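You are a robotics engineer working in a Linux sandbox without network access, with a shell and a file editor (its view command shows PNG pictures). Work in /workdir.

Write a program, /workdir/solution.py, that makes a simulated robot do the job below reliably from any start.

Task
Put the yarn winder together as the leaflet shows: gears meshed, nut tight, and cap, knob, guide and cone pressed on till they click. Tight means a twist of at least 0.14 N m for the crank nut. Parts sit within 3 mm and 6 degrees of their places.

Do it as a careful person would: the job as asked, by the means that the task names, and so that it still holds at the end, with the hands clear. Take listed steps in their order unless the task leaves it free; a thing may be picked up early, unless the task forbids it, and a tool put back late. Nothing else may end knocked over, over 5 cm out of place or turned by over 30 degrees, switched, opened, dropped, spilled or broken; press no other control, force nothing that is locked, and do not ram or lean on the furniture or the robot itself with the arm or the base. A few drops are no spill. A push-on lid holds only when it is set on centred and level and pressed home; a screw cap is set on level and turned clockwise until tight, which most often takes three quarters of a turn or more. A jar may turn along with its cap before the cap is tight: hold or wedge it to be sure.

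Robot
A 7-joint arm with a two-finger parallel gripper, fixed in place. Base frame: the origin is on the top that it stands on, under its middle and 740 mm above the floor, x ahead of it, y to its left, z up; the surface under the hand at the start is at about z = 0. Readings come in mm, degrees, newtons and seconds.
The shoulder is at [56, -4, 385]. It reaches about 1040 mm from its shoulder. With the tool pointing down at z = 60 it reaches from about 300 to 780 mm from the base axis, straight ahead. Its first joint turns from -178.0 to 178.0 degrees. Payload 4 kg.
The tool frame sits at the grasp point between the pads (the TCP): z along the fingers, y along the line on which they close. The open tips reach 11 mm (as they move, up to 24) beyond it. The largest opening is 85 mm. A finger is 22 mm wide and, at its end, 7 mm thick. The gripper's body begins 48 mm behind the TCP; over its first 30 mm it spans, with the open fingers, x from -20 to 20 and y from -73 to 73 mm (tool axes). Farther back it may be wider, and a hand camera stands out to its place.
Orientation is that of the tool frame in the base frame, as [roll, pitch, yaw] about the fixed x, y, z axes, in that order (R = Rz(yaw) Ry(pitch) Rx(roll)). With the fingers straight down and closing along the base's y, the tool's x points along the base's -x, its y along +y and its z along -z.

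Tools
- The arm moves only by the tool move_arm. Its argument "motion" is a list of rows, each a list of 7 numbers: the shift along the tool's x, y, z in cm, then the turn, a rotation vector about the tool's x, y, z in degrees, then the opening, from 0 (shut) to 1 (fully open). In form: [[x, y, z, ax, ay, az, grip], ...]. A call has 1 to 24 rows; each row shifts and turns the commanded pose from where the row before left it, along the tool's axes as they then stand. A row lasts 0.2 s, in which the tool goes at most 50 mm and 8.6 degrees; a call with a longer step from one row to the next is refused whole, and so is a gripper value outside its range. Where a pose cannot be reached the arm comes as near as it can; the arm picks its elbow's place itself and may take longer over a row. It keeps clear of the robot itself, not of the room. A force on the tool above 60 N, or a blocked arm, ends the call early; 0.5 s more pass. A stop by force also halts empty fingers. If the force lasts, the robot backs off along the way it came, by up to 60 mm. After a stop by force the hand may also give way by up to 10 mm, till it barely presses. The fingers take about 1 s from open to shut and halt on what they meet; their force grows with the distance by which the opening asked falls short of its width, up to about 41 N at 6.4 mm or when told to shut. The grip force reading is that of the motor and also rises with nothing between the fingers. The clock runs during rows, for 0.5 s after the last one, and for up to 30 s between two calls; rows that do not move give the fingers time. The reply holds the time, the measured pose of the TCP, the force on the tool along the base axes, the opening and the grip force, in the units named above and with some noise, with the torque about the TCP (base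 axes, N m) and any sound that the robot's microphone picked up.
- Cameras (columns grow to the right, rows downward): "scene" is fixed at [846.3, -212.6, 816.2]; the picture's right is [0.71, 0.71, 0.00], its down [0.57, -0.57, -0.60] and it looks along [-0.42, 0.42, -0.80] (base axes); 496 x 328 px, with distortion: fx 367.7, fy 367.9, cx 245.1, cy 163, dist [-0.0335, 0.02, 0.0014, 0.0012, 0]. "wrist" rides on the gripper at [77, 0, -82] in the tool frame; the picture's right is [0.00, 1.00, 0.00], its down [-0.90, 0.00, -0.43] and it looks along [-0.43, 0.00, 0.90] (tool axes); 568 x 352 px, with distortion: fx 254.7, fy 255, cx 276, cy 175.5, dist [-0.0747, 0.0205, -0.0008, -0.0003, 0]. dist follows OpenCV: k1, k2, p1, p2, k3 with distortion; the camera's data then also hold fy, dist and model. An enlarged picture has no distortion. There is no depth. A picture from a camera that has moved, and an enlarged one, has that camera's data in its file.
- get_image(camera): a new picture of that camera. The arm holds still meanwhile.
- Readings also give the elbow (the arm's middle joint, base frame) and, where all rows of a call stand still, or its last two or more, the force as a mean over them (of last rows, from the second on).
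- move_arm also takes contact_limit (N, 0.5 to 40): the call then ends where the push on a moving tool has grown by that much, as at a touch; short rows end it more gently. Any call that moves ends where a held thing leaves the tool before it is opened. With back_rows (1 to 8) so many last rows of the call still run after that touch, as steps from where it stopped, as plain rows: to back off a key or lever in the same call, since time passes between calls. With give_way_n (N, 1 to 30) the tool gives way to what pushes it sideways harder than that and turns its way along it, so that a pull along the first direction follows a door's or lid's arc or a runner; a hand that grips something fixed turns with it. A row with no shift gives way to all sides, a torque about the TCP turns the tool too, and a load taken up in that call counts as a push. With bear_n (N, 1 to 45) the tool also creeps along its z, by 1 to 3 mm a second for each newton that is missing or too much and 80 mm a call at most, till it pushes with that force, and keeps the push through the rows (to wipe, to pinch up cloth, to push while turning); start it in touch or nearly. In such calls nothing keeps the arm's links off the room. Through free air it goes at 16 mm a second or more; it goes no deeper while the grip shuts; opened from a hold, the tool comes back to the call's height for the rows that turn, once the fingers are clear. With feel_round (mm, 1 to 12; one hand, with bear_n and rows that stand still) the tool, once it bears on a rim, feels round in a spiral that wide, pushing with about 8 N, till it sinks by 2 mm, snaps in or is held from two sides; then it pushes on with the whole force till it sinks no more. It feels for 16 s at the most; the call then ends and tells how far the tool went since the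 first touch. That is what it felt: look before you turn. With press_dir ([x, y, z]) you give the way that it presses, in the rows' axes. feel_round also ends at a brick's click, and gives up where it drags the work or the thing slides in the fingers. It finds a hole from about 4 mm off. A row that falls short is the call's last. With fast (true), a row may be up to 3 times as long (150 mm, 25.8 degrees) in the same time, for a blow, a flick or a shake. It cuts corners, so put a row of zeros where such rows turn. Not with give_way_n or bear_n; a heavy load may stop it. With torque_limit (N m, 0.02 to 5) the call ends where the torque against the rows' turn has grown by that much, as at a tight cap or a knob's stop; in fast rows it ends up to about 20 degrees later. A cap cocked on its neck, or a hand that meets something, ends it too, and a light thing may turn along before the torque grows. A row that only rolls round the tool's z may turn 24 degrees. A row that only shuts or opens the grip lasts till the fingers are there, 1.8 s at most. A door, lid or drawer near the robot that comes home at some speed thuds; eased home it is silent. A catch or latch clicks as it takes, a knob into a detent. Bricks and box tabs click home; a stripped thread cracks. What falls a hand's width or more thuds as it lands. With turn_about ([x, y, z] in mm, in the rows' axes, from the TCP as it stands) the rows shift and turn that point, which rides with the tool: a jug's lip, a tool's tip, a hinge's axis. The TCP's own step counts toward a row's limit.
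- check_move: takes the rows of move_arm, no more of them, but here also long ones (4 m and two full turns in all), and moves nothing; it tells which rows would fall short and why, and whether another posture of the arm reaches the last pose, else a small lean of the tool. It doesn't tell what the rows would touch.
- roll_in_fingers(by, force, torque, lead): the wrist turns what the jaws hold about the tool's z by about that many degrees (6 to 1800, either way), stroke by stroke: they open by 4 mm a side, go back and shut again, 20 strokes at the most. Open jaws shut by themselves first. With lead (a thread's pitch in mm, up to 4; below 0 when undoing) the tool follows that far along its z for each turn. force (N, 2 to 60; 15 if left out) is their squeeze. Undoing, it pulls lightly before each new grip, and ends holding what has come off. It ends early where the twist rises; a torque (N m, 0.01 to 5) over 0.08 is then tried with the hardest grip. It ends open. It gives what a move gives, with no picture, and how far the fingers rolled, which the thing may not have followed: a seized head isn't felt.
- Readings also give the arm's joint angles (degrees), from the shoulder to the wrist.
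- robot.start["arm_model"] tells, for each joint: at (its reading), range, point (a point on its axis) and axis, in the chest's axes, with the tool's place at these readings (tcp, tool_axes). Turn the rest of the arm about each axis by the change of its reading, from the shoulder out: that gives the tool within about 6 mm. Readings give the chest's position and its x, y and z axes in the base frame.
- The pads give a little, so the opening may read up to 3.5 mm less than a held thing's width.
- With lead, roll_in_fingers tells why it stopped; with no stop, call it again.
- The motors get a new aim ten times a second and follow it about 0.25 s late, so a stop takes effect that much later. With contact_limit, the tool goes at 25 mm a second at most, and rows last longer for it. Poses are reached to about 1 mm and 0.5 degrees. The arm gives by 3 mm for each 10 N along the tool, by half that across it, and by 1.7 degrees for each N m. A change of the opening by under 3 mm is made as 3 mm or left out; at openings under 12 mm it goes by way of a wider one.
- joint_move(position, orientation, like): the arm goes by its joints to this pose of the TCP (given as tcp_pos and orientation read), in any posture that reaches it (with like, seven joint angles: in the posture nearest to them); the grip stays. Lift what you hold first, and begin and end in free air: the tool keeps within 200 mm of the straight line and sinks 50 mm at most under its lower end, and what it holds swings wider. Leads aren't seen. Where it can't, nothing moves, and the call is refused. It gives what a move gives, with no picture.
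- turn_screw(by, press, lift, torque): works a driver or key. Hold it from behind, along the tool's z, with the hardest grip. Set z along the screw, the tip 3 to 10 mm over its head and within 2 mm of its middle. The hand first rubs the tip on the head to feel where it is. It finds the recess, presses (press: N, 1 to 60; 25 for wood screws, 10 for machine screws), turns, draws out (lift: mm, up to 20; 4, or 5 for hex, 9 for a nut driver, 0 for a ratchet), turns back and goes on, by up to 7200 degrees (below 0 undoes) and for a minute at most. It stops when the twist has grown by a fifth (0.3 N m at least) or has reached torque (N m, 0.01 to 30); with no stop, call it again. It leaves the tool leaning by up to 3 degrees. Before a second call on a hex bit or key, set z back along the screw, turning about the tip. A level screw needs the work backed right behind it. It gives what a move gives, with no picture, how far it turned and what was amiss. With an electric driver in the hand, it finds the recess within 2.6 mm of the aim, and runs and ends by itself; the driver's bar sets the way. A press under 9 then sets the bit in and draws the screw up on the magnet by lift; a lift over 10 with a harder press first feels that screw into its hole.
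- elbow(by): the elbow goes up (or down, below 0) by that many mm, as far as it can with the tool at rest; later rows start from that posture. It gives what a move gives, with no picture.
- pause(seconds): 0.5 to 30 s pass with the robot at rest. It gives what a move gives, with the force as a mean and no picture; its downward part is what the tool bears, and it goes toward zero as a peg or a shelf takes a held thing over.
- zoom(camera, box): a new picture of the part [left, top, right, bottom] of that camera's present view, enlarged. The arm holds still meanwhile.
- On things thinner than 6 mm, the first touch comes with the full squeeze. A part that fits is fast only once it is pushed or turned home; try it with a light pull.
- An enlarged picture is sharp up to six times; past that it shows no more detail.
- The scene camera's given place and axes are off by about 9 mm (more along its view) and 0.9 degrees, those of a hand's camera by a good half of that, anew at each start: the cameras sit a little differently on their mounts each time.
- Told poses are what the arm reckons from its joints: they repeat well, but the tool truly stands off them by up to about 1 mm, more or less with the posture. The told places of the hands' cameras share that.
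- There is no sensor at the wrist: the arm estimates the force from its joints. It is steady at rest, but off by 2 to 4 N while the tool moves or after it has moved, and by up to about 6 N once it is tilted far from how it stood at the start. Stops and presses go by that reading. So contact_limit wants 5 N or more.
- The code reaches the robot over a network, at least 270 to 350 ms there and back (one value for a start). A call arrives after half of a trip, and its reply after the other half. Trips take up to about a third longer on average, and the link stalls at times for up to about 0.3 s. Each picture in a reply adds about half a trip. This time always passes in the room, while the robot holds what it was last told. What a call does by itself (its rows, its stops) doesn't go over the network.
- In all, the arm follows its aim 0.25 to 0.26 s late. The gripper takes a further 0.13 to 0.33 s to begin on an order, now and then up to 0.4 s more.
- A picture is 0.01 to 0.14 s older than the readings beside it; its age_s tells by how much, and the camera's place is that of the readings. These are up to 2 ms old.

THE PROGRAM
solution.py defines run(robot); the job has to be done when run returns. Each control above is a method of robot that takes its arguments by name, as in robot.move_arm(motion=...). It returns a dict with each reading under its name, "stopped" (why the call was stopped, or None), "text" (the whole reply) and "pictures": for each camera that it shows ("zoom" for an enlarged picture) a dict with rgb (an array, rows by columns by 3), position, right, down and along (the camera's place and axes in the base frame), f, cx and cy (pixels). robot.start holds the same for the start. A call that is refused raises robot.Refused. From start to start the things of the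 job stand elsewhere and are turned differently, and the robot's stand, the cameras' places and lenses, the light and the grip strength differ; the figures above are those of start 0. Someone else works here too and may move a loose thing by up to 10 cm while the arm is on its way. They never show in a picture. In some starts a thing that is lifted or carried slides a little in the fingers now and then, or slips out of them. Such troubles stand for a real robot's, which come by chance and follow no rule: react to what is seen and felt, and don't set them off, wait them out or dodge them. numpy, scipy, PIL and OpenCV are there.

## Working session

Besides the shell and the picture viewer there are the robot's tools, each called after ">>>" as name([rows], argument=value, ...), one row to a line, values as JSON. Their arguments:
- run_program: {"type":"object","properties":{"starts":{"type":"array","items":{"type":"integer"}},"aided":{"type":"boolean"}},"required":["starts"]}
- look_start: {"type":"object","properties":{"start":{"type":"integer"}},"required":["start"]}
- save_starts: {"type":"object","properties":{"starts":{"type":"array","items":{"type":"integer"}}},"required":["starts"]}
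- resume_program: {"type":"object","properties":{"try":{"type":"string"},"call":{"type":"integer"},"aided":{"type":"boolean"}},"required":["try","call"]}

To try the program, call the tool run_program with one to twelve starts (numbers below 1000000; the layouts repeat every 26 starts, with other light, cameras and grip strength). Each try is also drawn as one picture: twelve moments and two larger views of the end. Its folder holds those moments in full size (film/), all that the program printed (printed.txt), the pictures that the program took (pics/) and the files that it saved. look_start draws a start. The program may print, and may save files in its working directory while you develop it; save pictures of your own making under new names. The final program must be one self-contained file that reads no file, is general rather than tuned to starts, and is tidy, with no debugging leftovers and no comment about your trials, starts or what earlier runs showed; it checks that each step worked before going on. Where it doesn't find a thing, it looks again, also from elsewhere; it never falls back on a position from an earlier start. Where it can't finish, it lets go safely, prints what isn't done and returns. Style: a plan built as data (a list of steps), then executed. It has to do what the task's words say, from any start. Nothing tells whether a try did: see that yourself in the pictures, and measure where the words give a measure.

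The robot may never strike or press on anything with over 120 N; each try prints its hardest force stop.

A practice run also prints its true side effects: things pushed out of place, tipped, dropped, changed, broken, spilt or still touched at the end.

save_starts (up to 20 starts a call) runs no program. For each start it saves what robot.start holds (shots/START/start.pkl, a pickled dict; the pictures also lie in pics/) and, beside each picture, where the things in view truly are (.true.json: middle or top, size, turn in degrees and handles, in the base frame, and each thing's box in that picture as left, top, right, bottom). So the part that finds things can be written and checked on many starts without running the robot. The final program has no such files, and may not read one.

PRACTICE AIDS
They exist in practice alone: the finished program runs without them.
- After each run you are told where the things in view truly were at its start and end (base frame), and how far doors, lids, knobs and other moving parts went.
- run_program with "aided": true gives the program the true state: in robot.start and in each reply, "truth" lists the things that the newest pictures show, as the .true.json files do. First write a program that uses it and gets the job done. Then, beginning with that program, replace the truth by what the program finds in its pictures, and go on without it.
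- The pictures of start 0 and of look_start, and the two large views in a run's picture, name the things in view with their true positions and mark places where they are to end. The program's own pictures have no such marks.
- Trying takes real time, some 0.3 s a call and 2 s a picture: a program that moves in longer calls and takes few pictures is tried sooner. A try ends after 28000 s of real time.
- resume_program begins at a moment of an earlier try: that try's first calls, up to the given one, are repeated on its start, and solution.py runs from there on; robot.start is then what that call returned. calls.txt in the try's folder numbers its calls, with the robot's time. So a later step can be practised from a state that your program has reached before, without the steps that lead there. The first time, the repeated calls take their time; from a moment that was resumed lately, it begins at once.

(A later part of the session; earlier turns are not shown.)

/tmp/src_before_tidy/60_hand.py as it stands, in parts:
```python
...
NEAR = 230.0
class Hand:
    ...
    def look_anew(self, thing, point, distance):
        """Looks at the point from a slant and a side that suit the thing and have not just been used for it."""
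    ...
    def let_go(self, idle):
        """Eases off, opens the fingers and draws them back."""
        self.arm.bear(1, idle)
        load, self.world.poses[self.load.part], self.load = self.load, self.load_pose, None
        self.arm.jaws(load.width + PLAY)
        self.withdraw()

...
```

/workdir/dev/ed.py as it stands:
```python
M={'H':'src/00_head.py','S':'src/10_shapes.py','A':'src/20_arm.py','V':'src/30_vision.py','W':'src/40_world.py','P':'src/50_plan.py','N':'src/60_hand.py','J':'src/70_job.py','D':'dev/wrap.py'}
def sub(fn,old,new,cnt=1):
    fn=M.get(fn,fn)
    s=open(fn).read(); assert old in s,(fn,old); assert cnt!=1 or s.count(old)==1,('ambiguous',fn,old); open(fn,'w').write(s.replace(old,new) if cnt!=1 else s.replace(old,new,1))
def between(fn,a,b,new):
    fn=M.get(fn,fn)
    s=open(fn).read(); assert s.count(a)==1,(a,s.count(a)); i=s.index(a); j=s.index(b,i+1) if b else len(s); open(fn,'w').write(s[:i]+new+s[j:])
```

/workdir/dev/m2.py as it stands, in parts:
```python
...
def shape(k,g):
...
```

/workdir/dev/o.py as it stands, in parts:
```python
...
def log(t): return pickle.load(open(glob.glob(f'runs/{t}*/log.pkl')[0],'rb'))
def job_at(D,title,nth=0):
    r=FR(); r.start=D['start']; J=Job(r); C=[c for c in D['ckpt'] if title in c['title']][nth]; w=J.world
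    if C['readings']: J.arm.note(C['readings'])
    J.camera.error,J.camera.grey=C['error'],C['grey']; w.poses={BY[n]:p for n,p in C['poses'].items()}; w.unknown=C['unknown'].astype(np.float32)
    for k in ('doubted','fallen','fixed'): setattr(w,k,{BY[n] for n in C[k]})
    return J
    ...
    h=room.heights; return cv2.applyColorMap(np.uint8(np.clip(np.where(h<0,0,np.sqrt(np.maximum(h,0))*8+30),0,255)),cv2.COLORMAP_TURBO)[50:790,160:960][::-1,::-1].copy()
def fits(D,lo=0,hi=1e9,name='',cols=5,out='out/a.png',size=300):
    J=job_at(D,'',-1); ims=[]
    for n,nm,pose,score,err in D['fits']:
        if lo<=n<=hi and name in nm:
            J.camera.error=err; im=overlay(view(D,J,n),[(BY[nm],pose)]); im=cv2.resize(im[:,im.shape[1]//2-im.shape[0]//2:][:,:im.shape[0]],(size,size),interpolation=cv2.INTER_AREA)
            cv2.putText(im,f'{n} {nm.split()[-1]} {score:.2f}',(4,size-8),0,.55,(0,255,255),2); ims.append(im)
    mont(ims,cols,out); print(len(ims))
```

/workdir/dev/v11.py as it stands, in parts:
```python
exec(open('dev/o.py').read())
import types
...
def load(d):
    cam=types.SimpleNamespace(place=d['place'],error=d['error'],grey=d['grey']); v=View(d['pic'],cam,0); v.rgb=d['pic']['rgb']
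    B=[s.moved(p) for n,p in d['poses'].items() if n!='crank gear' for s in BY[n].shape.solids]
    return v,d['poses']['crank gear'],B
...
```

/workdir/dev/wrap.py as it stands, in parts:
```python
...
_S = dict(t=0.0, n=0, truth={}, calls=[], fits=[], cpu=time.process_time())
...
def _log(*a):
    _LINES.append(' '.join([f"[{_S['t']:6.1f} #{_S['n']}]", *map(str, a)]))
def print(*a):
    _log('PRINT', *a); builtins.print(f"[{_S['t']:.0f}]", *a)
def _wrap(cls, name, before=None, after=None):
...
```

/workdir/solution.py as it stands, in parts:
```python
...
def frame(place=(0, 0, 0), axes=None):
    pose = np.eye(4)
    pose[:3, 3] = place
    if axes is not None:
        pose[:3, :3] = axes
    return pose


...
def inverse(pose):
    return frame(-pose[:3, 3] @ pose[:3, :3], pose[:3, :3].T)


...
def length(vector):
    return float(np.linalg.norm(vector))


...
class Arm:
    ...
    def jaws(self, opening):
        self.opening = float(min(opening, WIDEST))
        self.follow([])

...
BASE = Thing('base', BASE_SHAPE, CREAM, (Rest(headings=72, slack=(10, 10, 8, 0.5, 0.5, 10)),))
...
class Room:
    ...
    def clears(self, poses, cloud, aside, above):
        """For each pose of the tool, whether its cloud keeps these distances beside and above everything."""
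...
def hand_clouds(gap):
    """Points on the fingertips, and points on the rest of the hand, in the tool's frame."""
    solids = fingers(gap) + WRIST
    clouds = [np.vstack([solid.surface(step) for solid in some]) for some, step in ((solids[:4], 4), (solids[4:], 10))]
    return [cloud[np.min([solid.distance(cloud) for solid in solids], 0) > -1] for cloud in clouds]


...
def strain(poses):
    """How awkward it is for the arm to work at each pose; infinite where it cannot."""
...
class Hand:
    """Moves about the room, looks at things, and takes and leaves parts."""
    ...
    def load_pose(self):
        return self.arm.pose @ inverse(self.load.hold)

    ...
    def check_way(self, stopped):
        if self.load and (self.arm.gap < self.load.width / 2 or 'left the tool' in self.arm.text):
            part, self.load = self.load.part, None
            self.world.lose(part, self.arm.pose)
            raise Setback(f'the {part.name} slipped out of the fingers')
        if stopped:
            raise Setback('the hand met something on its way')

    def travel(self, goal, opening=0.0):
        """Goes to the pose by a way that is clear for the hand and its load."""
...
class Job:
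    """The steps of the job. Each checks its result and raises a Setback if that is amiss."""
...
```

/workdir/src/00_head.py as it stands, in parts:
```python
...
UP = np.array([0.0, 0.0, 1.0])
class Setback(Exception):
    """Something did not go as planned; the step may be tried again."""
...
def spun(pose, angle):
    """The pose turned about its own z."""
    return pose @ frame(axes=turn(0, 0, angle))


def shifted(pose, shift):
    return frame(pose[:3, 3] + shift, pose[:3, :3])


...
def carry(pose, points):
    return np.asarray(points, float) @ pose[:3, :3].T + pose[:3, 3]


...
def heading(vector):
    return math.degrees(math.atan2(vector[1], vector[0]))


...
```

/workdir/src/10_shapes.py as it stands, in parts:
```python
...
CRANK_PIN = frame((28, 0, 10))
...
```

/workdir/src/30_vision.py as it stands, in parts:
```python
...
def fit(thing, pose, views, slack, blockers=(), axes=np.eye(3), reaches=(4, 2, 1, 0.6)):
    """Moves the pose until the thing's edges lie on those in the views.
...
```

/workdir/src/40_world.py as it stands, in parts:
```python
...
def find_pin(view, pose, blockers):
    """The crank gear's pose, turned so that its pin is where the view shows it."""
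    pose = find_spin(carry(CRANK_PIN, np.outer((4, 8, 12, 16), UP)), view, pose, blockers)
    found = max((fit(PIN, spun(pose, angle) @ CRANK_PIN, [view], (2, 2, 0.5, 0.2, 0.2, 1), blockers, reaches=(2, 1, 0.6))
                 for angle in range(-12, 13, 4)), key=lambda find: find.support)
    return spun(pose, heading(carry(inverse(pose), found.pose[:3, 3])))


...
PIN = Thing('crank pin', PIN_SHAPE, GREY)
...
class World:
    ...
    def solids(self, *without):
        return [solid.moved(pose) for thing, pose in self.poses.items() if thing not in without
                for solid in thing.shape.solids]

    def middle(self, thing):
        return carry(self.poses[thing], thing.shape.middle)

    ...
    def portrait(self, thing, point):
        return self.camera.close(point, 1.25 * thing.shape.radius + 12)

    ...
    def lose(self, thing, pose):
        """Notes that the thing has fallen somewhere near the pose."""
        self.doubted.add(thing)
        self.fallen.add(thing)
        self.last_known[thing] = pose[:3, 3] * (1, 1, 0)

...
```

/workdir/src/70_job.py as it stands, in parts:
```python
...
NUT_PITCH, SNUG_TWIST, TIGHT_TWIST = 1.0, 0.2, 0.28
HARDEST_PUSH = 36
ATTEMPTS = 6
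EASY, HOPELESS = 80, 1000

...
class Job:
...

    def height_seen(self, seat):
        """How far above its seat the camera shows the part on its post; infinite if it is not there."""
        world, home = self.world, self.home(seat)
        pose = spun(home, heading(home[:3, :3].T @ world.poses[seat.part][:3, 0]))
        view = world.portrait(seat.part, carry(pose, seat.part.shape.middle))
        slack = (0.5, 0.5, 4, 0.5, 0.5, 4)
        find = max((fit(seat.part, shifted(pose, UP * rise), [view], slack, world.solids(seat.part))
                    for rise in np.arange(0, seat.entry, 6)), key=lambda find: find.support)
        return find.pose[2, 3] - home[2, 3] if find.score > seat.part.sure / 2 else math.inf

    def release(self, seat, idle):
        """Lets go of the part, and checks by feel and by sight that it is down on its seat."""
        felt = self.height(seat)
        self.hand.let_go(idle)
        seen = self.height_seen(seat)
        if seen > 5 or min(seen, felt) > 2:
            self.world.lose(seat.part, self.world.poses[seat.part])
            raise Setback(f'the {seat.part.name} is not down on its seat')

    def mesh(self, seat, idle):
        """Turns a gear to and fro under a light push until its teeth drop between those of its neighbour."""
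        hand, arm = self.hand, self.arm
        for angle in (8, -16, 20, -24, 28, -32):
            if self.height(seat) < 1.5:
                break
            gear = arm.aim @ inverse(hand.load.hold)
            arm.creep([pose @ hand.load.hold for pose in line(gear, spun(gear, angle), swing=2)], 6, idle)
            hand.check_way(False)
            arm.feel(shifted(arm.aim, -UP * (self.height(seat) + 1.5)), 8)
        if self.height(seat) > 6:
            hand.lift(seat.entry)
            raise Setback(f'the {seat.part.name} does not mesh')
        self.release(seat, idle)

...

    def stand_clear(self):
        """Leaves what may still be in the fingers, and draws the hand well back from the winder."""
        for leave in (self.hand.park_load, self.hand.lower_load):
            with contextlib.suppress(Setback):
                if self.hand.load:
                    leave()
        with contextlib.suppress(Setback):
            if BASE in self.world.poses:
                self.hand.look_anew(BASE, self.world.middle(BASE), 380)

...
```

```bash
cd /workdir && python3 - <<'E'
import sys; sys.path.insert(0,'dev')
from ed import *
sub('W',"""    found = max((fit(PIN, spun(pose, angle) @ CRANK_PIN, [view], (2, 2, 0.5, 0.2, 0.2, 1), blockers, reaches=(2, 1, 0.6))
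                 for angle in range(-12, 13, 4)), key=lambda find: find.support)
""","""    slack = (2, 2, 0.5, 0.2, 0.2, 1)
    found = max((fit(PIN, spun(pose, angle) @ CRANK_PIN, [view], slack, blockers, reaches=(2, 1, 0.6))
                 for angle in range(-12, 13, 4)), key=lambda find: find.support)
""")
between('J',"    def release(self, seat, idle):","    def mesh(self",'''    def check_seated(self, seat):
        """Checks by sight, if need be from a second side, that the part is down on its seat."""
        world, part = self.world, seat.part
        seen = self.height_seen(seat)
        if seen > LEEWAY:
            self.hand.look_anew(part, world.middle(part), NEAR)
            seen = self.height_seen(seat)
        if seen == math.inf:
            world.lose(part, world.poses[part])
        else:
            world.poses[part] = shifted(self.perch(seat), UP * seen * (seen > LEEWAY))
        if seen > LEEWAY:
            raise Setback(f'the {part.name} is not down on its seat')

    def release(self, seat, idle):
        self.hand.let_go(idle)
        self.check_seated(seat)

''')
between('J',"    def height_seen(self, seat):","    def check_seated",'''    def perch(self, seat):
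        """The pose of the part on its seat, turned as it is now."""
        home = self.home(seat)
        return spun(home, heading(home[:3, :3].T @ self.world.poses[seat.part][:3, 0]))

    def height_seen(self, seat):
        """How far above its seat the camera shows the part on its post; infinite if it is not there."""
        world, part, pose = self.world, seat.part, self.perch(seat)
        view = world.portrait(part, carry(pose, part.shape.middle))
        find = max((fit(part, shifted(pose, UP * rise), [view], (0.5, 0.5, 4, 0.5, 0.5, 4), world.solids(part))
                    for rise in np.arange(0, seat.entry, 6)), key=lambda find: find.support)
        return find.pose[2, 3] - pose[2, 3] if find.score > part.sure / 2 else math.inf

''')
between('J',"""        seen = self.height_seen(seat)
        if seen < math.inf:""","    def stand_clear","""        self.check_seated(seat)
        if not is_tight:
            raise Setback('the nut is not tight')

""")
sub('J',"HARDEST_PUSH = 36\n","HARDEST_PUSH = 36\nTOLERANCE = 3\n")
sub('J',"LEEWAY","TOLERANCE",0)
E
sed -n '/def perch/,/def stand_clear/p' src/70_job.py
```

```text
    def perch(self, seat):
        """The pose of the part on its seat, turned as it is now."""
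        home = self.home(seat)
        return spun(home, heading(home[:3, :3].T @ self.world.poses[seat.part][:3, 0]))

    def height_seen(self, seat):
        """How far above its seat the camera shows the part on its post; infinite if it is not there."""
        world, part, pose = self.world, seat.part, self.perch(seat)
        view = world.portrait(part, carry(pose, part.shape.middle))
        find = max((fit(part, shifted(pose, UP * rise), [view], (0.5, 0.5, 4, 0.5, 0.5, 4), world.solids(part))
                    for rise in np.arange(0, seat.entry, 6)), key=lambda find: find.support)
        return find.pose[2, 3] - pose[2, 3] if find.score > part.sure / 2 else math.inf

    def check_seated(self, seat):
        """Checks by sight, if need be from a second side, that the part is down on its seat."""
        world, part = self.world, seat.part
        seen = self.height_seen(seat)
        if seen > TOLERANCE:
            self.hand.look_anew(part, world.middle(part), NEAR)
            seen = self.height_seen(seat)
        if seen == math.inf:
            world.lose(part, world.poses[part])
        else:
            world.poses[part] = shifted(self.perch(seat), UP * seen * (seen > TOLERANCE))
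        if seen > TOLERANCE:
            raise Setback(f'the {part.name} is not down on its seat')

    def release(self, seat, idle):
        self.hand.let_go(idle)
        self.check_seated(seat)

    def mesh(self, seat, idle):
        """Turns a gear to and fro under a light push until its teeth drop between those of its neighbour."""
        hand, arm = self.hand, self.arm
        for angle in (8, -16, 20, -24, 28, -32):
            if self.height(seat) < 1.5:
                break
            gear = arm.aim @ inverse(hand.load.hold)
            arm.creep([pose @ hand.load.hold for pose in line(gear, spun(gear, angle), swing=2)], 6, idle)
            hand.check_way(False)
            arm.feel(shifted(arm.aim, -UP * (self.height(seat) + 1.5)), 8)
        if self.height(seat) > 6:
            hand.lift(seat.entry)
            raise Setback(f'the {seat.part.name} does not mesh')
        self.release(seat, idle)

    def press(self, seat, idle):
        """Presses harder and harder until the part clicks, and lets go."""
        for _ in range(20):
            push = (self.arm.force - idle)[2]
            if self.arm.clicks or push > HARDEST_PUSH or self.height(seat) < -8:
                break
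            self.arm.bear(push + 12, idle)
        if not self.arm.clicks:
            self.hand.lift(seat.entry + HOVER)
            raise Setback(f'the {seat.part.name} does not click')
        self.hand.let_go(idle)

    def mount(self, seat, fasten):
        """Takes the part, lowers it on to its post, and leaves the rest to `fasten`."""
        hand, world = self.hand, self.world
        self.clear_base(seat.part)
        if seat.host is not BASE:
            hand.look_anew(seat.host, world.middle(seat.host), NEAR)
            world.resettle(seat.host)
        plan = self.choose_transfer(seat)
        hand.take(plan)
        self.arm.clicks = 0
        fasten(self, seat, self.thread(seat, plan.target))
        world.fixed.add(seat.part)

    def tighten(self, seat):
        """Runs the nut down until it is snug, nips it tight, and checks by sight that it is down."""
        hand, arm, world = self.hand, self.arm, self.world
        width = NUT.grip.width
        poses = np.array([frame(UP * (6 + fingertip(width)), turn(0, 0, spin) @ DOWN) for spin in SPINS])
        nut, room = world.poses[NUT], world.room(NUT)
        costs = sum(crowding(spun(nut @ poses, stroke), width + PLAY, room) for stroke in (45, 90, 135))
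        costs = costs + 0.2 * np.abs(joints_for(nut @ poses)[:, 6] - 90)
        holds = picks(NUT, nut, Holds(width, poses, costs), room, arm.joints, 1)
        if not len(holds.poses):
            raise Setback('the nut cannot be reached from above')
        hand.approach(NUT, width, holds.poses[0])
        for _ in range(6):
            is_tight = arm.screw(900, SNUG_TWIST, NUT_PITCH)
            if 'stopped' in arm.text:
                break
        if is_tight:
            arm.screw(30, TIGHT_TWIST, NUT_PITCH)
        arm.jaws(width + PLAY)
        hand.withdraw()
        self.check_seated(seat)
        if not is_tight:
            raise Setback('the nut is not tight')

    def stand_clear(self):
```

```bash
cd /workdir && cat > dev/drop.py <<'E'


# ---- dev: let each part go once above the base
_old_hover = Hand.hover
_DROPPED = set()
def _hover(self, target, height):
    part = self.load.part
    rng = np.random.default_rng([int(abs(v) * 10) for v in _S['start']['tcp_pos']] + [int(self.camera.lens[0, 0] * 100), len(part.name), len(_DROPPED)])
    if target[2, 3] > 15 and target[2, 2] > 0.99 and part not in _DROPPED and part.name.split()[-1] in _WHICH:
        _DROPPED.add(part)
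        room = self.world.room(); cloud = np.vstack([*hand_clouds(45), carry(inverse(self.load.hold), part.shape.cloud)])
        for k in range(300):
            spot = carry(self.world.poses[BASE], (rng.uniform(-135, 115), rng.uniform(-38, 38), 0))
            pose = frame((*spot[:2], target[2, 3] + height + 8 + k / 5), target[:3, :3]) @ self.load.hold
            if length(spot[:2] - target[:2, 3]) > 25 and room.clears(pose[None], cloud, 16, 14)[0] and np.isfinite(strain(pose[None])[0]): break
        self.travel(pose)
        _log('DROP', part.name, carry(inverse(self.world.poses[BASE]), self.load_pose[:3, 3]))
        self.arm.jaws(self.load.width + 30); self.arm.jaws(0)
        self.check_way(False)
    _old_hover(self, target, height)
Hand.hover = _hover
_LIMIT = 3000
_WHICH = 'gear nut cap knob guide cone'
def _guard(self, control, **k): pass
_old_attempt = Job.attempt
E
python3 - <<'E'
s=open('/workdir/dev/drop.py').read().replace("def _guard(self, control, **k): pass\n_old_attempt = Job.attempt\n","")
open('/workdir/dev/drop.py','w').write(s)
s=open('/workdir/dev/wrap.py').read().replace("builtins.print(f\"[{_S['t']:.0f}]\", *a)","builtins.print(f\"[{_S['t']:.0f}]\", *[str(x)[-200:] for x in a])")
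open('/workdir/dev/wrap.py','w').write(s)
E
cat > dev/build.sh <<'E'
#!/bin/sh
# build.sh [final|drop [parts]]
cd /workdir; cat src/*.py > solution.py
[ "$1" = final ] || cat dev/wrap.py >> solution.py
[ "$1" = drop ] && cat dev/drop.py >> solution.py && [ -n "$2" ] && echo "_WHICH = '$2'" >> solution.py
python3 -m py_compile solution.py && python3 -c "import solution" && wc -l solution.py
E
sed -i "s/part.name.split()\[-1\] in _WHICH/any(w in part.name for w in _WHICH.split())/" dev/drop.py
dev/build.sh drop "idler crank cap guide cone"
```

```text
2082 solution.py
```

>>> run_program(starts=[180,181,183,184,185,187], aided=true)

```text
start 180: the program ran to its end; ended at 1103 s after 366 calls; force stops 0; side effects: none; picture: runs/034_start180/film.png
truly, at the start (base frame, mm): small gear middle [451.0, -127.0, 27.0], turned 161.0 degrees; idler gear middle [252.0, -106.0, 12.0], turned -122.0 degrees; crank gear middle [146.0, -230.0, 13.0], turned 27.0 degrees; crank nut middle [375.0, -646.0, 8.0], turned -25.0 degrees; axle cap middle [219.0, -349.0, 8.0], turned 170.0 degrees; crank knob middle [317.0, -818.0, 9.0], turned 143.0 degrees; yarn guide middle [221.0, -634.0, 69.0], turned -121.0 degrees; winding cone middle [244.0, -453.0, 34.0], turned 69.0 degrees; leaflet middle [555.0, -503.0, 133.0], turned -85.0 degrees; peg block middle [246.0, -591.0, 17.0], turned -121.0 degrees
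truly, at the end (base frame, mm): small gear middle [295.0, -330.0, 45.0], turned 105.0 degrees; idler gear middle [295.0, -375.0, 30.0], turned -128.0 degrees; crank gear middle [295.0, -443.0, 31.0], turned -136.0 degrees; crank nut middle [295.0, -443.0, 50.0], turned -135.0 degrees; axle cap middle [219.0, -349.0, 8.0], turned 170.0 degrees; crank knob middle [317.0, -818.0, 9.0], turned 143.0 degrees; yarn guide middle [221.0, -634.0, 69.0], turned -121.0 degrees; winding cone middle [87.0, -438.0, 28.0], turned 129.0 degrees; peg block middle [246.0, -591.0, 17.0], turned -121.0 degrees; leaflet middle [555.0, -503.0, 133.0], turned -85.0 degrees
[56] calibrate the camera: the base could not be measured from all sides
[88] calibrate the camera: the base could not be measured from all sides
[121] calibrate the camera: the base could not be measured from all sides
[153] calibrate the camera: the base could not be measured from all sides
[185] calibrate the camera: the base could not be measured from all sides
[428] mesh the idler gear: the idler gear slipped out of the fingers
[586] mesh the crank gear: the crank gear slipped out of the fingers
[669] put on the nut: the crank nut slipped out of the fingers
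[1103]  330 or _S['t'] > _LIMIT: raise RuntimeError('dev time limit')
                                                                       ^^^^^^^^^^^^^^^^^^^^^^^^^^^^^^^^^^^^
RuntimeError: dev time limit

END 1103

start 181: the program ran to its end; ended at 1328 s after 530 calls; force stops 0; side effects: none; picture: runs/034_start181/film.png
truly, at the start (base frame, mm): small gear middle [407.0, 403.0, 27.0], turned 77.0 degrees; idler gear middle [130.0, 341.0, 12.0], turned 146.0 degrees; crank gear middle [288.0, 177.0, 13.0], turned -78.0 degrees; crank nut middle [471.0, 152.0, 8.0], turned -177.0 degrees; axle cap middle [419.0, 204.0, 8.0], turned -174.0 degrees; crank knob middle [739.0, 499.0, 9.0], turned 158.0 degrees; yarn guide middle [766.0, 273.0, 69.0], turned -21.0 degrees; winding cone middle [693.0, 246.0, 44.0], turned 144.0 degrees
truly, at the end (base frame, mm): small gear middle [380.0, 295.0, 45.0], turned 84.0 degrees; idler gear middle [425.0, 295.0, 30.0], turned -179.0 degrees; crank gear middle [494.0, 295.0, 31.0], turned -38.0 degrees; crank nut middle [493.0, 295.0, 50.0], turned -176.0 degrees; axle cap middle [426.0, 295.0, 51.0], turned 61.0 degrees; crank knob middle [516.0, 278.0, 48.0], turned -12.0 degrees; yarn guide middle [443.0, 298.0, 36.0], turned 56.0 degrees; winding cone middle [694.0, 246.0, 44.0], turned 144.0 degrees; peg block middle [720.0, 291.0, 17.0], turned -21.0 degrees; leaflet middle [401.0, 556.0, 133.0], turned -2.0 degrees
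[168] mesh the idler gear: the idler gear slipped out of the fingers
[263] mesh the crank gear: the crank gear slipped out of the fingers
[348] put on the nut: the crank nut slipped out of the fingers
[669] press on the cap: the axle cap slipped out of the fingers
[923] press on the knob: the crank knob slipped out of the fingers
[1118] press in the guide: the yarn guide slipped out of the fingers
[1202] press in the guide: the yarn guide cannot be made out
[1278] press in the guide: the yarn guide is not where it was seen
[1328]  330 or _S['t'] > _LIMIT: raise RuntimeError('dev time limit')
                                                                       ^^^^^^^^^^^^^^^^^^^^^^^^^^^^^^^^^^^^
RuntimeError: dev time limit

END 1328

start 183: the program ran to its end; ended at 639 s after 319 calls; force stops 0; side effects: none; picture: runs/034_start183/film.png
truly, at the start (base frame, mm): small gear middle [408.0, 135.0, 27.0], turned -89.0 degrees; idler gear middle [320.0, 216.0, 12.0], turned -25.0 degrees; crank gear middle [504.0, 344.0, 13.0], turned 101.0 degrees; crank nut middle [911.0, 195.0, 8.0], turned -126.0 degrees; axle cap middle [624.0, 92.0, 8.0], turned 52.0 degrees; crank knob middle [776.0, -31.0, 9.0], turned 85.0 degrees; yarn guide middle [801.0, 264.0, 69.0], turned -6.0 degrees; winding cone middle [604.0, 126.0, 38.0], turned -49.0 degrees; peg block middle [752.0, 269.0, 17.0], turned -6.0 degrees; leaflet middle [480.0, 507.0, 133.0], turned 0.0 degrees
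truly, at the end (base frame, mm): small gear middle [480.0, 245.0, 45.0], turned -90.0 degrees; idler gear middle [525.0, 245.0, 30.0], turned 0.0 degrees; crank gear middle [593.0, 245.0, 31.0], turned -37.0 degrees; crank nut middle [570.0, 127.0, 13.0], turned -128.0 degrees; axle cap middle [624.0, 92.0, 8.0], turned 52.0 degrees; crank knob middle [776.0, -31.0, 9.0], turned 85.0 degrees; yarn guide middle [801.0, 264.0, 69.0], turned -6.0 degrees; winding cone middle [604.0, 126.0, 38.0], turned -49.0 degrees; peg block middle [752.0, 269.0, 17.0], turned -6.0 degrees; leaflet middle [480.0, 507.0, 133.0], turned 0.0 degrees
[174] mesh the idler gear: the idler gear slipped out of the fingers
[256] mesh the crank gear: the crank gear slipped out of the fingers
[347] put on the nut: the crank nut slipped out of the fingers
[465] put on the nut: the crank nut is nowhere to be seen
[638]  330 or _S['t'] > _LIMIT: raise RuntimeError('dev time limit')
                                                                       ^^^^^^^^^^^^^^^^^^^^^^^^^^^^^^^^^^^^
RuntimeError: dev time limit

END 638

start 184: the program ran to its end; ended at 426 s after 210 calls; force stops 0; side effects: none; picture: runs/034_start184/film.png
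truly, at the start (base frame, mm): small gear middle [363.0, 397.0, 27.0], turned -113.0 degrees; idler gear middle [272.0, 315.0, 12.0], turned 7.0 degrees; crank gear middle [417.0, 155.0, 13.0], turned -2.0 degrees; crank nut middle [579.0, 426.0, 8.0], turned -56.0 degrees; axle cap middle [530.0, 215.0, 8.0], turned 129.0 degrees; crank knob middle [648.0, 414.0, 9.0], turned 29.0 degrees; yarn guide middle [851.0, 259.0, 69.0], turned 27.0 degrees; winding cone middle [602.0, 369.0, 30.0], turned 106.0 degrees; leaflet middle [520.0, 573.0, 133.0], turned 0.0 degrees
truly, at the end (base frame, mm): small gear middle [480.0, 295.0, 45.0], turned -112.0 degrees; idler gear middle [406.0, 245.0, 13.0], turned -2.0 degrees; crank gear middle [417.0, 155.0, 13.0], turned -2.0 degrees; crank nut middle [579.0, 426.0, 8.0], turned -56.0 degrees; axle cap middle [530.0, 215.0, 8.0], turned 129.0 degrees; crank knob middle [648.0, 414.0, 9.0], turned 29.0 degrees; yarn guide middle [851.0, 259.0, 69.0], turned 27.0 degrees; winding cone middle [614.0, 80.0, 33.0], turned 27.0 degrees; leaflet middle [520.0, 573.0, 133.0], turned 0.0 degrees; peg block middle [807.0, 236.0, 17.0], turned 27.0 degrees
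[265] mesh the idler gear: the idler gear slipped out of the fingers
[314] mesh the idler gear: the fingers did not close on the idler gear
[338] mesh the idler gear: the fingers did not close on the idler gear
[365] mesh the idler gear: the fingers did not close on the idler gear
[389] mesh the idler gear: the fingers did not close on the idler gear
[422] mesh the idler gear: the fingers did not close on the idler gear
[422] Not done: mesh the idler gear, mesh the crank gear, put on the nut, tighten the nut, press on the cap, press on the knob, press in the guide, press on the cone
END 426

start 185: the program ran to its end; ended at 763 s after 230 calls; force stops 0; side effects: none; picture: runs/034_start185/film.png
truly, at the start (base frame, mm): small gear middle [300.0, 251.0, 27.0], turned -61.0 degrees; idler gear middle [440.0, 403.0, 12.0], turned -48.0 degrees; crank gear middle [191.0, 330.0, 13.0], turned 50.0 degrees; crank nut middle [516.0, 411.0, 8.0], turned -163.0 degrees; axle cap middle [606.0, 400.0, 8.0], turned -10.0 degrees; crank knob middle [832.0, 263.0, 9.0], turned 136.0 degrees; yarn guide middle [808.0, 353.0, 69.0], turned -6.0 degrees; winding cone middle [618.0, 223.0, 30.0], turned -43.0 degrees
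truly, at the end (base frame, mm): small gear middle [430.0, 295.0, 45.0], turned -52.0 degrees; idler gear middle [475.0, 295.0, 30.0], turned 44.0 degrees; crank gear middle [543.0, 295.0, 31.0], turned -45.0 degrees; crank nut middle [543.0, 294.0, 50.0], turned 34.0 degrees; axle cap middle [606.0, 400.0, 8.0], turned -10.0 degrees; crank knob middle [832.0, 263.0, 9.0], turned 136.0 degrees; yarn guide middle [808.0, 353.0, 69.0], turned -6.0 degrees; winding cone middle [618.0, 223.0, 30.0], turned -43.0 degrees; peg block middle [759.0, 358.0, 17.0], turned -6.0 degrees; leaflet middle [470.0, 574.0, 133.0], turned 0.0 degrees
[172] mesh the idler gear: the idler gear slipped out of the fingers
[260] mesh the crank gear: the crank gear slipped out of the fingers
[339] put on the nut: the crank nut slipped out of the fingers
[500] tighten the nut: the nut is not tight
[763]  330 or _S['t'] > _LIMIT: raise RuntimeError('dev time limit')
                                                                       ^^^^^^^^^^^^^^^^^^^^^^^^^^^^^^^^^^^^
RuntimeError: dev time limit

END 763

start 187: the program ran to its end; ended at 745 s after 364 calls; force stops 0; side effects: none; picture: runs/034_start187/film.png
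truly, at the start (base frame, mm): small gear middle [457.0, 320.0, 27.0], turned -136.0 degrees; idler gear middle [249.0, 339.0, 12.0], turned 75.0 degrees; crank gear middle [151.0, 233.0, 13.0], turned 107.0 degrees; crank nut middle [765.0, 231.0, 8.0], turned -62.0 degrees; axle cap middle [481.0, 95.0, 8.0], turned 77.0 degrees; crank knob middle [458.0, 143.0, 9.0], turned 72.0 degrees; yarn guide middle [759.0, 348.0, 69.0], turned 2.0 degrees; winding cone middle [532.0, 98.0, 39.0], turned 15.0 degrees; flower painting middle [-35.0, 355.0, 60.0], turned 0.0 degrees; slotted block middle [-35.0, 355.0, 10.0], turned 0.0 degrees; ledge peg middle [19.0, 235.0, 25.0], turned 0.0 degrees; peg stand middle [-5.0, 235.0, 13.0], turned 0.0 degrees; leaflet middle [470.0, 524.0, 133.0], turned 0.0 degrees
truly, at the end (base frame, mm): small gear middle [430.0, 245.0, 45.0], turned -116.0 degrees; idler gear middle [475.0, 244.0, 30.0], turned 29.0 degrees; crank gear middle [543.0, 245.0, 31.0], turned -46.0 degrees; crank nut middle [1002.0, -65.0, 13.0], turned -173.0 degrees; axle cap middle [481.0, 95.0, 8.0], turned 77.0 degrees; crank knob middle [458.0, 143.0, 9.0], turned 72.0 degrees; yarn guide middle [759.0, 348.0, 69.0], turned 2.0 degrees; winding cone middle [532.0, 98.0, 39.0], turned 15.0 degrees; flower painting middle [-35.0, 355.0, 60.0], turned 0.0 degrees; slotted block middle [-35.0, 355.0, 10.0], turned 0.0 degrees; leaflet middle [470.0, 524.0, 133.0], turned 0.0 degrees
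[171] mesh the idler gear: the fingers did not close on the idler gear
[208] mesh the idler gear: the idler gear slipped out of the fingers
[360] mesh the crank gear: the crank gear slipped out of the fingers
[452] put on the nut: the crank nut slipped out of the fingers
[558] put on the nut: the crank nut is nowhere to be seen
[683] put on the nut: the crank nut is nowhere to be seen
[744]  330 or _S['t'] > _LIMIT: raise RuntimeError('dev time limit')
                                                                       ^^^^^^^^^^^^^^^^^^^^^^^^^^^^^^^^^^^^
RuntimeError: dev time limit

END 744
```

```bash
cd /workdir && grep -n "recognise base\|calib\|PRINT" runs/034_start180/log.txt | cut -c1-170 | head -40; sed -n '/===== tighten/,$p' runs/034_start180/log.txt | cut -c1-260 | head -24; echo; sed -n '/===== put on the nut/,$p' runs/034_start185/log.txt | grep -v "joint 0" | cut -c1-260 | sed -n '12,62p'
```

```text
6:[  12.4 #7] recognise base [ 276.1 -441.8    8. ] s=0.29 sup=34 at [ 290.8 -374.6   27.9] tilt 0.1 
7:[  12.4 #7] recognise base [ 293.4 -303.6    8. ] s=0.30 sup=39 at [ 289.3 -375.2   22.6] tilt 0.1 
8:[  12.4 #7] recognise base [748.8 -33.3   8. ] s=0.02 sup=-101 at [ 844.9 -127.3   28.5] tilt 0.0 
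9:[  12.4 #7] recognise base [ 507.  -361.5    8. ] s=0.29 sup=37 at [ 673.2 -461.1   26.1] tilt 0.0 
10:[  12.4 #7] recognise base [592.4 446.9   8. ] s=0.28 sup=31 at [764.7 508.5  30.3] tilt 0.0 
11:[  12.4 #7] recognise base [ 57.  222.4   8. ] s=0.10 sup=8 at [-21.7 182.2  28. ] tilt 0.0 
12:[  12.4 #7] ===== calibrate the camera cpu 9
17:[  31.9 #12] recognise base [ 289.3 -375.2   28. ] s=0.30 sup=41 at [ 292.9 -365.7   26.7] tilt 0.2 
20:[  44.0 #18] recognise base [ 289.3 -375.2   28. ] s=0.55 sup=167 at [ 297.3 -366.3   31.8] tilt 0.3 
23:[  56.2 #24] recognise base [ 289.3 -375.2   28. ] s=0.54 sup=145 at [ 293.7 -363.1   30.3] tilt 0.2 
24:[  56.2 #27] PRINT calibrate the camera: the base could not be measured from all sides
27:[  63.9 #30] recognise base [ 289.3 -375.2   28. ] s=0.39 sup=86 at [ 293.1 -371.5   28.1] tilt 0.2 
30:[  75.8 #36] recognise base [ 289.3 -375.2   28. ] s=0.54 sup=166 at [ 297.1 -364.5   30.6] tilt 0.4 
33:[  87.9 #42] recognise base [ 289.3 -375.2   28. ] s=0.29 sup=37 at [ 294.8 -372.3   28.1] tilt 0.7 
34:[  87.9 #45] PRINT calibrate the camera: the base could not be measured from all sides
37:[  96.6 #48] recognise base [ 289.3 -375.2   28. ] s=0.30 sup=42 at [ 297.  -366.1   30.8] tilt 0.2 
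40:[ 108.7 #54] recognise base [ 289.3 -375.2   28. ] s=0.57 sup=160 at [ 296.1 -367.1   31.8] tilt 0.3 
43:[ 120.7 #60] recognise base [ 289.3 -375.2   28. ] s=0.32 sup=54 at [ 292.6 -370.4   27.9] tilt 0.9 
44:[ 120.7 #63] PRINT calibrate the camera: the base could not be measured from all sides
47:[ 129.0 #66] recognise base [ 289.3 -375.2   28. ] s=0.53 sup=141 at [ 293.8 -362.2   30.9] tilt 0.2 
50:[ 141.3 #72] recognise base [ 289.3 -375.2   28. ] s=0.55 sup=167 at [ 297.8 -366.8   32.7] tilt 0.2 
53:[ 153.2 #78] recognise base [ 289.3 -375.2   28. ] s=0.31 sup=48 at [ 290.5 -365.2   30.9] tilt 0.0 
54:[ 153.2 #81] PRINT calibrate the camera: the base could not be measured from all sides
57:[ 160.9 #84] recognise base [ 289.3 -375.2   28. ] s=0.30 sup=44 at [ 294.2 -371.8   28.2] tilt 1.2 
60:[ 173.1 #90] recognise base [ 289.3 -375.2   28. ] s=0.53 sup=162 at [ 296.9 -364.4   30.6] tilt 0.4 
63:[ 184.9 #96] recognise base [ 289.3 -375.2   28. ] s=0.55 sup=159 at [ 294. -363.   30.] tilt 0.1 
64:[ 184.9 #99] PRINT calibrate the camera: the base could not be measured from all sides
67:[ 193.9 #102] recognise base [ 289.3 -375.2   28. ] s=0.53 sup=154 at [ 294.4 -363.1   29.9] tilt 0.4 
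70:[ 206.2 #108] recognise base [ 289.3 -375.2   28. ] s=0.57 sup=162 at [ 296.1 -367.1   31.8] tilt 0.3 
73:[ 218.3 #114] recognise base [ 289.3 -375.2   28. ] s=0.54 sup=166 at [ 293.4 -365.    29.2] tilt 0.3 
74:[ 218.3 #117] calib [-0.1  2.   2. ] [0.51, 0.22, 0.06] base [ 295.  -375.     0.1] -90.48 0.29
75:[ 218.3 #117] calib [-0.1  1.9  2.1] [0.51, 0.21, 0.09] base [ 295.  -375.     0.1] -90.52 0.25
76:[ 218.3 #117] calib [-0.1  1.9  2.1] [0.5, 0.21, 0.1] base [ 295.  -375.     0.1] -90.52 0.24
197:[ 428.0 #222] PRINT mesh the idler gear: the idler gear slipped out of the fingers
273:[ 586.2 #286] PRINT mesh the crank gear: the crank gear slipped out of the fingers
323:[ 668.9 #327] PRINT put on the nut: the crank nut slipped out of the fingers
369:[1103.0 #366] PRINT Traceback (most recent call last):
[ 722.9 #355] ===== tighten the nut cpu 125
[ 726.4 #356]     joint 0  [ 295.  -442.8  133.2] tilt 0 F [-1.8  1.6 -1. ] g 0.0 [-63  45  -1  94   2  40 120] 
[ 728.2 #357]     move_ 2  [ 294.8 -442.8  133.3] tilt 0 F [-1.6  1.7 -3.2] g 34.8  
[ 728.2 #358] measure crank nut s=0.39 sup=14 at [ 294.5 -443.3   56.2] tilt 0.2 err [-0.5 -0.3  6.2] ttilt 178 moved [0.08, -0.53, 0.05] [-0.1  0.2  0. ]
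[ 730.1 #359]     move_ 2  [ 294.6 -442.8  118.8] tilt 0 F [ 0.5 -1.4 -2. ] g 34.8  
[ 732.5 #360]     move_ 8 {'contact_limit': 9} [ 294.9 -443.3   78.4] tilt 0 F [-1.2  0.2 -0.7] g 34.8  
[ 796.0 #361]     roll_ 0 {'by': 900, 'force': 30, 'torque': 0.2, 'lead': 1.0} [ 294.4 -443.    78.6] tilt 0 F [-2.1 -0.2 -0.4] g 24.8  ['fingers rolled: 900.0', 'strokes: 6']
[ 858.5 #362]     roll_ 0 {'by': 900, 'force': 30, 'torque': 0.2, 'lead': 1.0} [ 294.8 -441.6   78.3] tilt 1 F [-2.4 -0.3 -0.2] g 24.8  ['fingers rolled: 870.0', 'strokes: 6']
[ 918.3 #363]     roll_ 0 {'by': 900, 'force': 30, 'torque': 0.2, 'lead': 1.0} [ 294.7 -442.7   78.2] tilt 1 F [-2.   0.7 -0.8] g 24.8  ['fingers rolled: 720.0', 'strokes: 5']
[ 978.2 #364]     roll_ 0 {'by': 900, 'force': 30, 'torque': 0.2, 'lead': 1.0} [ 295.2 -441.7   78.8] tilt 1 F [-1.8  0.5 -0.4] g 24.3  ['fingers rolled: 720.0', 'strokes: 5']
[1038.6 #365]     roll_ 0 {'by': 900, 'force': 30, 'torque': 0.2, 'lead': 1.0} [ 295.  -442.5   78.5] tilt 1 F [-0.1 -0.9 -0.6] g 24.8  ['fingers rolled: 720.0', 'strokes: 5']
[1103.0 #366]     roll_ 0 {'by': 900, 'force': 30, 'torque': 0.2, 'lead': 1.0} [ 295.2 -441.2   78.2] tilt 1 F [-1.9 -0.1  0.9] g 24.3  ['fingers rolled: 720.0', 'strokes: 5']
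[1103.0 #366] PRINT Traceback (most recent call last):
  File "solution.py", line 2053, in run
    try: _run(robot)
         ~~~~^^^^^^^
  File "solution.py", line 1949, in run
    if not job.attempt(step):
           ~~~~~~~~~~~^^^^^^
  File "solution.py", line 1970, in new
    r = old(self, *a, **k)
  File "solution.py", line 1970, in new
    r = old(self, *a, **k)
  File "solution.py", line 1970, in new

[ 331.0 #174]     move_ 3  [514.9 411.1  50.9] tilt 1 F [-1.  -0.2  0.2] g 26.1  
[ 335.6 #177]     move_ 2  [580.2 285.   98.1] tilt 0 F [ 0.  -0.4 -0.5] g 26.1  
[ 335.6 #177] DROP crank nut [106.   -9.2  71.3]
[ 337.3 #178]     move_ 1  [580.6 285.1  98.1] tilt 0 F [-0.4 -0.8 -0.4] g 56.0  
[ 339.4 #179]     move_ 1  [580.5 285.1  98. ] tilt 0 F [-0.2 -0.7 -0.4] g 0.0  
[ 339.4 #179] PRINT put on the nut: the crank nut slipped out of the fingers
[ 339.4 #179] inspect crank nut
[ 339.4 #179] look for crank nut [580.5 285.1   0. ] 340
[ 341.4 #180]     move_ 2  [580.6 284.9 108.3] tilt 0 F [-1.8 -0.9 -0.2] g 0.0  
[ 353.1 #183]     move_ 2  [617.5 220.9 234.7] tilt 15 F [0.  0.1 0.9] g 0.0  
[ 353.1 #185] recognise crank nut [655.8 293.5   7.5] s=0.60 sup=29 at [653.  290.3   7.5] tilt 0.0 err [-1.  -2.7 -0.5] ttilt 180
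[ 353.1 #185] look for crank nut [653.  290.3   7.5] 230.0
[ 362.1 #187]     move_ 2  [648.3 270.2 146.8] tilt 15 F [-1.   0.3  0.5] g 0.0  
[ 362.1 #188] recognise crank nut [653.  290.3   7.5] s=0.67 sup=30 at [651.6 290.9   7.5] tilt 0.1 err [-2.4 -2.1 -0.5] ttilt 180
[ 362.1 #189] inspect crank nut
[ 362.1 #189] look for crank nut [651.6 290.9   7.5] 230.0
[ 378.4 #192]     move_ 2  [638.  279.8 147.3] tilt 0 F [-1.1 -0.6 -0.3] g 0.0  
[ 378.4 #193] recognise crank nut [651.6 290.9   7.5] s=0.68 sup=39 at [654.5 293.    7.5] tilt 0.0 err [ 0.5  0.  -0.5] ttilt 180
[ 378.4 #194] TAKE crank nut cost 83 width 26 tilts 18 18 to [542.4 294.3  48.7] hold [ 0.   8.3 28.6]
[ 390.1 #196]     move_ 2  [654.1 318.7  81. ] tilt 18 F [-1.6 -0.2  0.1] g 34.8  
[ 390.1 #197] measure crank nut s=0.75 sup=43 at [653.4 291.7   7.4] tilt 0.6 err [-0.6 -1.3 -0.6] ttilt 180 moved [-1.05, -1.31, -0.07] [ 0.4 -0.4 -0. ]
[ 392.2 #198]     move_ 2  [652.8 311.6  66.6] tilt 18 F [-0.6 -0.7 -0.7] g 34.8  
[ 394.7 #199]     move_ 8 {'contact_limit': 9} [653.8 299.6  28.6] tilt 18 F [-2.2 -0.6  0.6] g 34.8  
[ 396.2 #200]     move_ 1  [653.8 300.   29.1] tilt 18 F [-2.  -0.7  1. ] g 25.2  
[ 397.7 #201]     move_ 3  [653.5 300.   52.2] tilt 18 F [-0.7 -0.9  1. ] g 25.2  
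[ 399.3 #202]     move_ 3  [653.5 299.9 107.2] tilt 18 F [-1.2  0.   0.1] g 25.2  
[ 405.1 #205]     move_ 2  [538.8 301.7  99.5] tilt 18 F [-0.8  0.2  1.9] g 25.2  
[ 406.4 #206]     move_ 2  [538.6 301.5  92.1] tilt 18 F [-1.1 -0.5  1.1] g 25.2  
[ 408.7 #207]     move_ 7 {'contact_limit': 8} [538.6 301.5  76.3] tilt 18 F [-0.6 -1.3  1. ] g 25.2  
[ 408.7 #207] threaded -1.5 off [ 0.1 -0.5]
[ 408.7 #207] let go at [542.5 293.8  47.2] in base [67.9 -0.5 47.2]
[ 410.2 #208]     move_ 3  [538.7 301.6  76.5] tilt 18 F [-0.7 -1.2  0.9] g 25.2  
[ 411.7 #209]     move_ 1  [538.7 301.5  76.4] tilt 18 F [-0.3 -0.4  1.1] g 35.1  
[ 414.2 #210]     move_ 7  [530.4 317.  128.8] tilt 18 F [-0.3 -0.6  0.1] g 35.1  
[ 414.2 #211] SEEN crank nut -7.2 [543.0, 295.0, 50.0]
[ 414.2 #211] ===== tighten the nut cpu 63
[ 427.6 #214]     move_ 2  [542.6 294.5 133.6] tilt 0 F [-1.2  0.4  1. ] g 35.1  
[ 427.6 #215] measure crank nut s=0.38 sup=14 at [542.5 292.8  56.2] tilt 0.3 err [-0.5 -2.2  6.2] ttilt 179 moved [0.02, -1.47, 0.01] [-0.3  0.2  0. ]
[ 429.6 #216]     move_ 2  [541.9 293.3 118.3] tilt 0 F [-1.2 -0.8  1.6] g 35.1  
[ 432.1 #217]     move_ 8 {'contact_limit': 9} [542.4 293.1  78.6] tilt 0 F [-1.3 -0.6 -0.4] g 35.1  
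[ 495.9 #218]     roll_ 0 {'by': 900, 'force': 30, 'torque': 0.2, 'lead': 1.0} [544.6 297.4  81.6] tilt 0 F [-0.3 -0.7  0.4] g 0.0  ['fingers rolled: 800.0', 'strokes: 5', 'stopped: the grip shut on nothing']
[ 497.7 #219]     move_ 1  [544.6 297.3  81.5] tilt 0 F [ 0.  -0.5  0. ] g 34.8  
[ 499.9 #220]     move_ 6  [543.9 296.9 136.1] tilt 0 F [-1.  -0.6  0.1] g 34.8  
[ 499.9 #221] SEEN crank nut -3.7 [543.0, 296.0, 50.0]
[ 499.9 #221] PRINT tighten the nut: the nut is not tight
[ 507.4 #223]     move_ 2  [542.7 294.1 127.1] tilt 0 F [-0.9  0.   0.1] g 34.8  
[ 507.4 #224] measure crank nut s=0.34 sup=10 at [542.7 293.8  49.8] tilt 0.1 err [-0.3 -2.2 -0.2] ttilt 179 moved [0.3, -0.48, 0.01] [-0.1 -0.  -0. ]
[ 509.4 #225]     move_ 2  [542.7 293.8 111.8] tilt 0 F [-0.9 -0.5 -0.3] g 34.8  
[ 511.8 #226]     move_ 8 {'contact_limit': 9} [542.9 293.7  72.6] tilt 0 F [-0.7 -0.8 -0.3] g 34.8  
[ 577.7 #227]     roll_ 0 {'by': 900, 'force': 30, 'torque': 0.2, 'lead': 1.0} [542.3 294.6  73.1] tilt 1 F [-0.5  0.  -0.3] g 38.9  ['fingers rolled: 900.0', 'strokes: 6']
[ 640.6 #228]     roll_ 0 {'by': 900, 'force': 30, 'torque': 0.2, 'lead': 1.0} [543.5 295.4  72.7] tilt 1 F [-1.3 -1.5  0. ] g 38.9  ['fingers rolled: 790.0', 'strokes: 5']
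```

```bash
cd /workdir && cat > /tmp/a.py <<'E'
exec(open('dev/o.py').read())
import re
ims=[]
def crop(t,n,size=280):
    D=log(t); J=job_at(D,'',-1); v=view(D,J,n); im=v.rgb[:,:,::-1]; h,w=im.shape[:2]; im=im[:,w//2-h//2:][:,:h]
    im=np.uint8(255*(im/255.)**0.6); im=cv2.resize(im,(size,size),interpolation=cv2.INTER_CUBIC); cv2.putText(im,f'{t[-3:]} {n}',(4,size-8),0,.55,(0,255,255),2); return im
for n in (188,193,197,215): ims.append(crop('034_start185',n))
for t in ('034_start181','033_start164','033_start165','033_start172'):
    L=open(glob.glob(f'runs/{t}/log.txt')[0]).read().split('===== put on the nut')[1]
    for k in ('recognise','measure'): ims.append(crop(t,int(re.search(r'#(\d+)\] '+k+' crank nut',L).group(1))))
mont(ims,4,'out/a.png')
E
python3 /tmp/a.py; for s in 181 183 184 187; do echo == $s; grep "DROP\|PRINT\|recognise\|measure\|TAKE" runs/034_start$s/log.txt | sed -n '/DROP/,$p' | cut -c1-175 > /tmp/$s.txt; done; sed -n '1,16p' /tmp/184.txt; sed -n '/DROP crank nut/,$p' /tmp/183.txt | head -14
```

```text
== 181
== 183
== 184
== 187
[ 261.8 #136] DROP idler gear [-120.   -11.6   68.6]
[ 265.4 #138] PRINT mesh the idler gear: the idler gear slipped out of the fingers
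[ 271.6 #142] recognise idler gear [403.6 237.7   5. ] s=0.30 sup=13 at [405.9 241.1  25.2] tilt 5.8 err [-0.1 -3.9 12.2] ttilt 175
[ 280.9 #146] recognise idler gear [410.9 237.7   5. ] s=0.31 sup=15 at [407.2 241.8  25. ] tilt 5.9 err [ 1.2 -3.2 12. ] ttilt 175
[ 296.9 #150] recognise idler gear [407.2 241.8  25. ] s=0.33 sup=17 at [406.2 243.2  25.1] tilt 5.7 err [ 0.2 -1.8 12.1] ttilt 175
[ 296.9 #151] TAKE idler gear cost 22 width 19 tilts 6 0 to [525.7 293.5  18. ] hold [ 0.   0.  36.7]
[ 304.6 #154] measure idler gear s=0.32 sup=16 at [405.7 243.   25.2] tilt 6.1 err [-0.3 -2.  12.2] ttilt 175 moved [-0.5, -0.15, 0.07] [0.4 0.2 0.1]
[ 314.1 #159] PRINT mesh the idler gear: the fingers did not close on the idler gear
[ 320.4 #162] recognise idler gear [405.7 243.   25.2] s=0.32 sup=16 at [405.9 242.7  25.3] tilt 6.1 err [-0.1 -2.3 12.3] ttilt 175
[ 320.4 #163] TAKE idler gear cost 23 width 19 tilts 6 0 to [525.7 293.5  18. ] hold [ 0.   0.  36.7]
[ 328.5 #166] measure idler gear s=0.31 sup=15 at [405.7 242.9  25.4] tilt 5.8 err [-0.3 -2.1 12.4] ttilt 175 moved [-0.16, 0.26, 0.04] [-0.2 -0.  -0. ]
[ 338.0 #171] PRINT mesh the idler gear: the fingers did not close on the idler gear
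[ 345.9 #174] recognise idler gear [405.7 242.9  25.4] s=0.33 sup=17 at [405.8 241.9  26.1] tilt 6.0 err [-0.2 -3.1 13.1] ttilt 175
[ 345.9 #175] TAKE idler gear cost 24 width 19 tilts 6 0 to [525.7 293.5  18. ] hold [ 0.   0.  36.7]
[ 355.4 #178] measure idler gear s=0.31 sup=14 at [405.9 242.6  26.1] tilt 6.1 err [-0.1 -2.4 13.1] ttilt 175 moved [0.14, 0.73, -0.03] [ 0.1 -0.2 -0.1]
[ 364.9 #183] PRINT mesh the idler gear: the fingers did not close on the idler gear
[ 342.9 #178] DROP crank nut [ 21.8 -20.1  71.3]
[ 346.6 #180] PRINT put on the nut: the crank nut slipped out of the fingers
[ 356.6 #186] recognise crank nut [575.5 100.7   7.5] s=0.40 sup=15 at [569.7 124.7  13. ] tilt 90.2 err [-0.3 -2.3 -0. ] ttilt 90
[ 356.6 #187] recognise crank nut [611.3 286.    7.5] s=0.25 sup=4 at [598.4 278.7  13. ] tilt 89.9 err [ 28.4 151.7  -0. ] ttilt 90
[ 370.2 #191] recognise crank nut [601.5  94.2   7.5] s=0.33 sup=7 at [605.9  97.1  13. ] tilt 90.0 err [ 35.9 -29.9   0. ] ttilt 90
[ 370.2 #192] recognise crank nut [562.5 130.    7.5] s=0.31 sup=9 at [572.9 129.2  13. ] tilt 89.9 err [ 2.9  2.2 -0. ] ttilt 90
[ 382.8 #197] recognise crank nut [403.3 286.    7.5] s=0.19 sup=1 at [416.9 276.6   7.5] tilt 0.0 err [-153.1  149.6   -5.5] ttilt 90
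[ 382.8 #198] recognise crank nut [461.8 286.    7.5] none
[ 394.0 #203] recognise crank nut [643.8 250.2   7.5] none
[ 394.0 #204] recognise crank nut [780.3  -9.8   7.5] none
[ 419.3 #213] recognise crank nut [413.  286.    7.5] none
[ 419.3 #214] recognise crank nut [458.5 286.    7.5] none
[ 428.1 #219] recognise crank nut [536.5 282.7   7.5] s=0.20 sup=-1 at [551.2 286.7  13. ] tilt 89.9 err [-18.8 159.7   0. ] ttilt 90
[ 428.1 #220] recognise crank nut [413.  282.7   7.5] s=0.19 sup=2 at [415.6 275.3   7.5] tilt 0.0 err [-154.4  148.3   -5.5] ttilt 90
```

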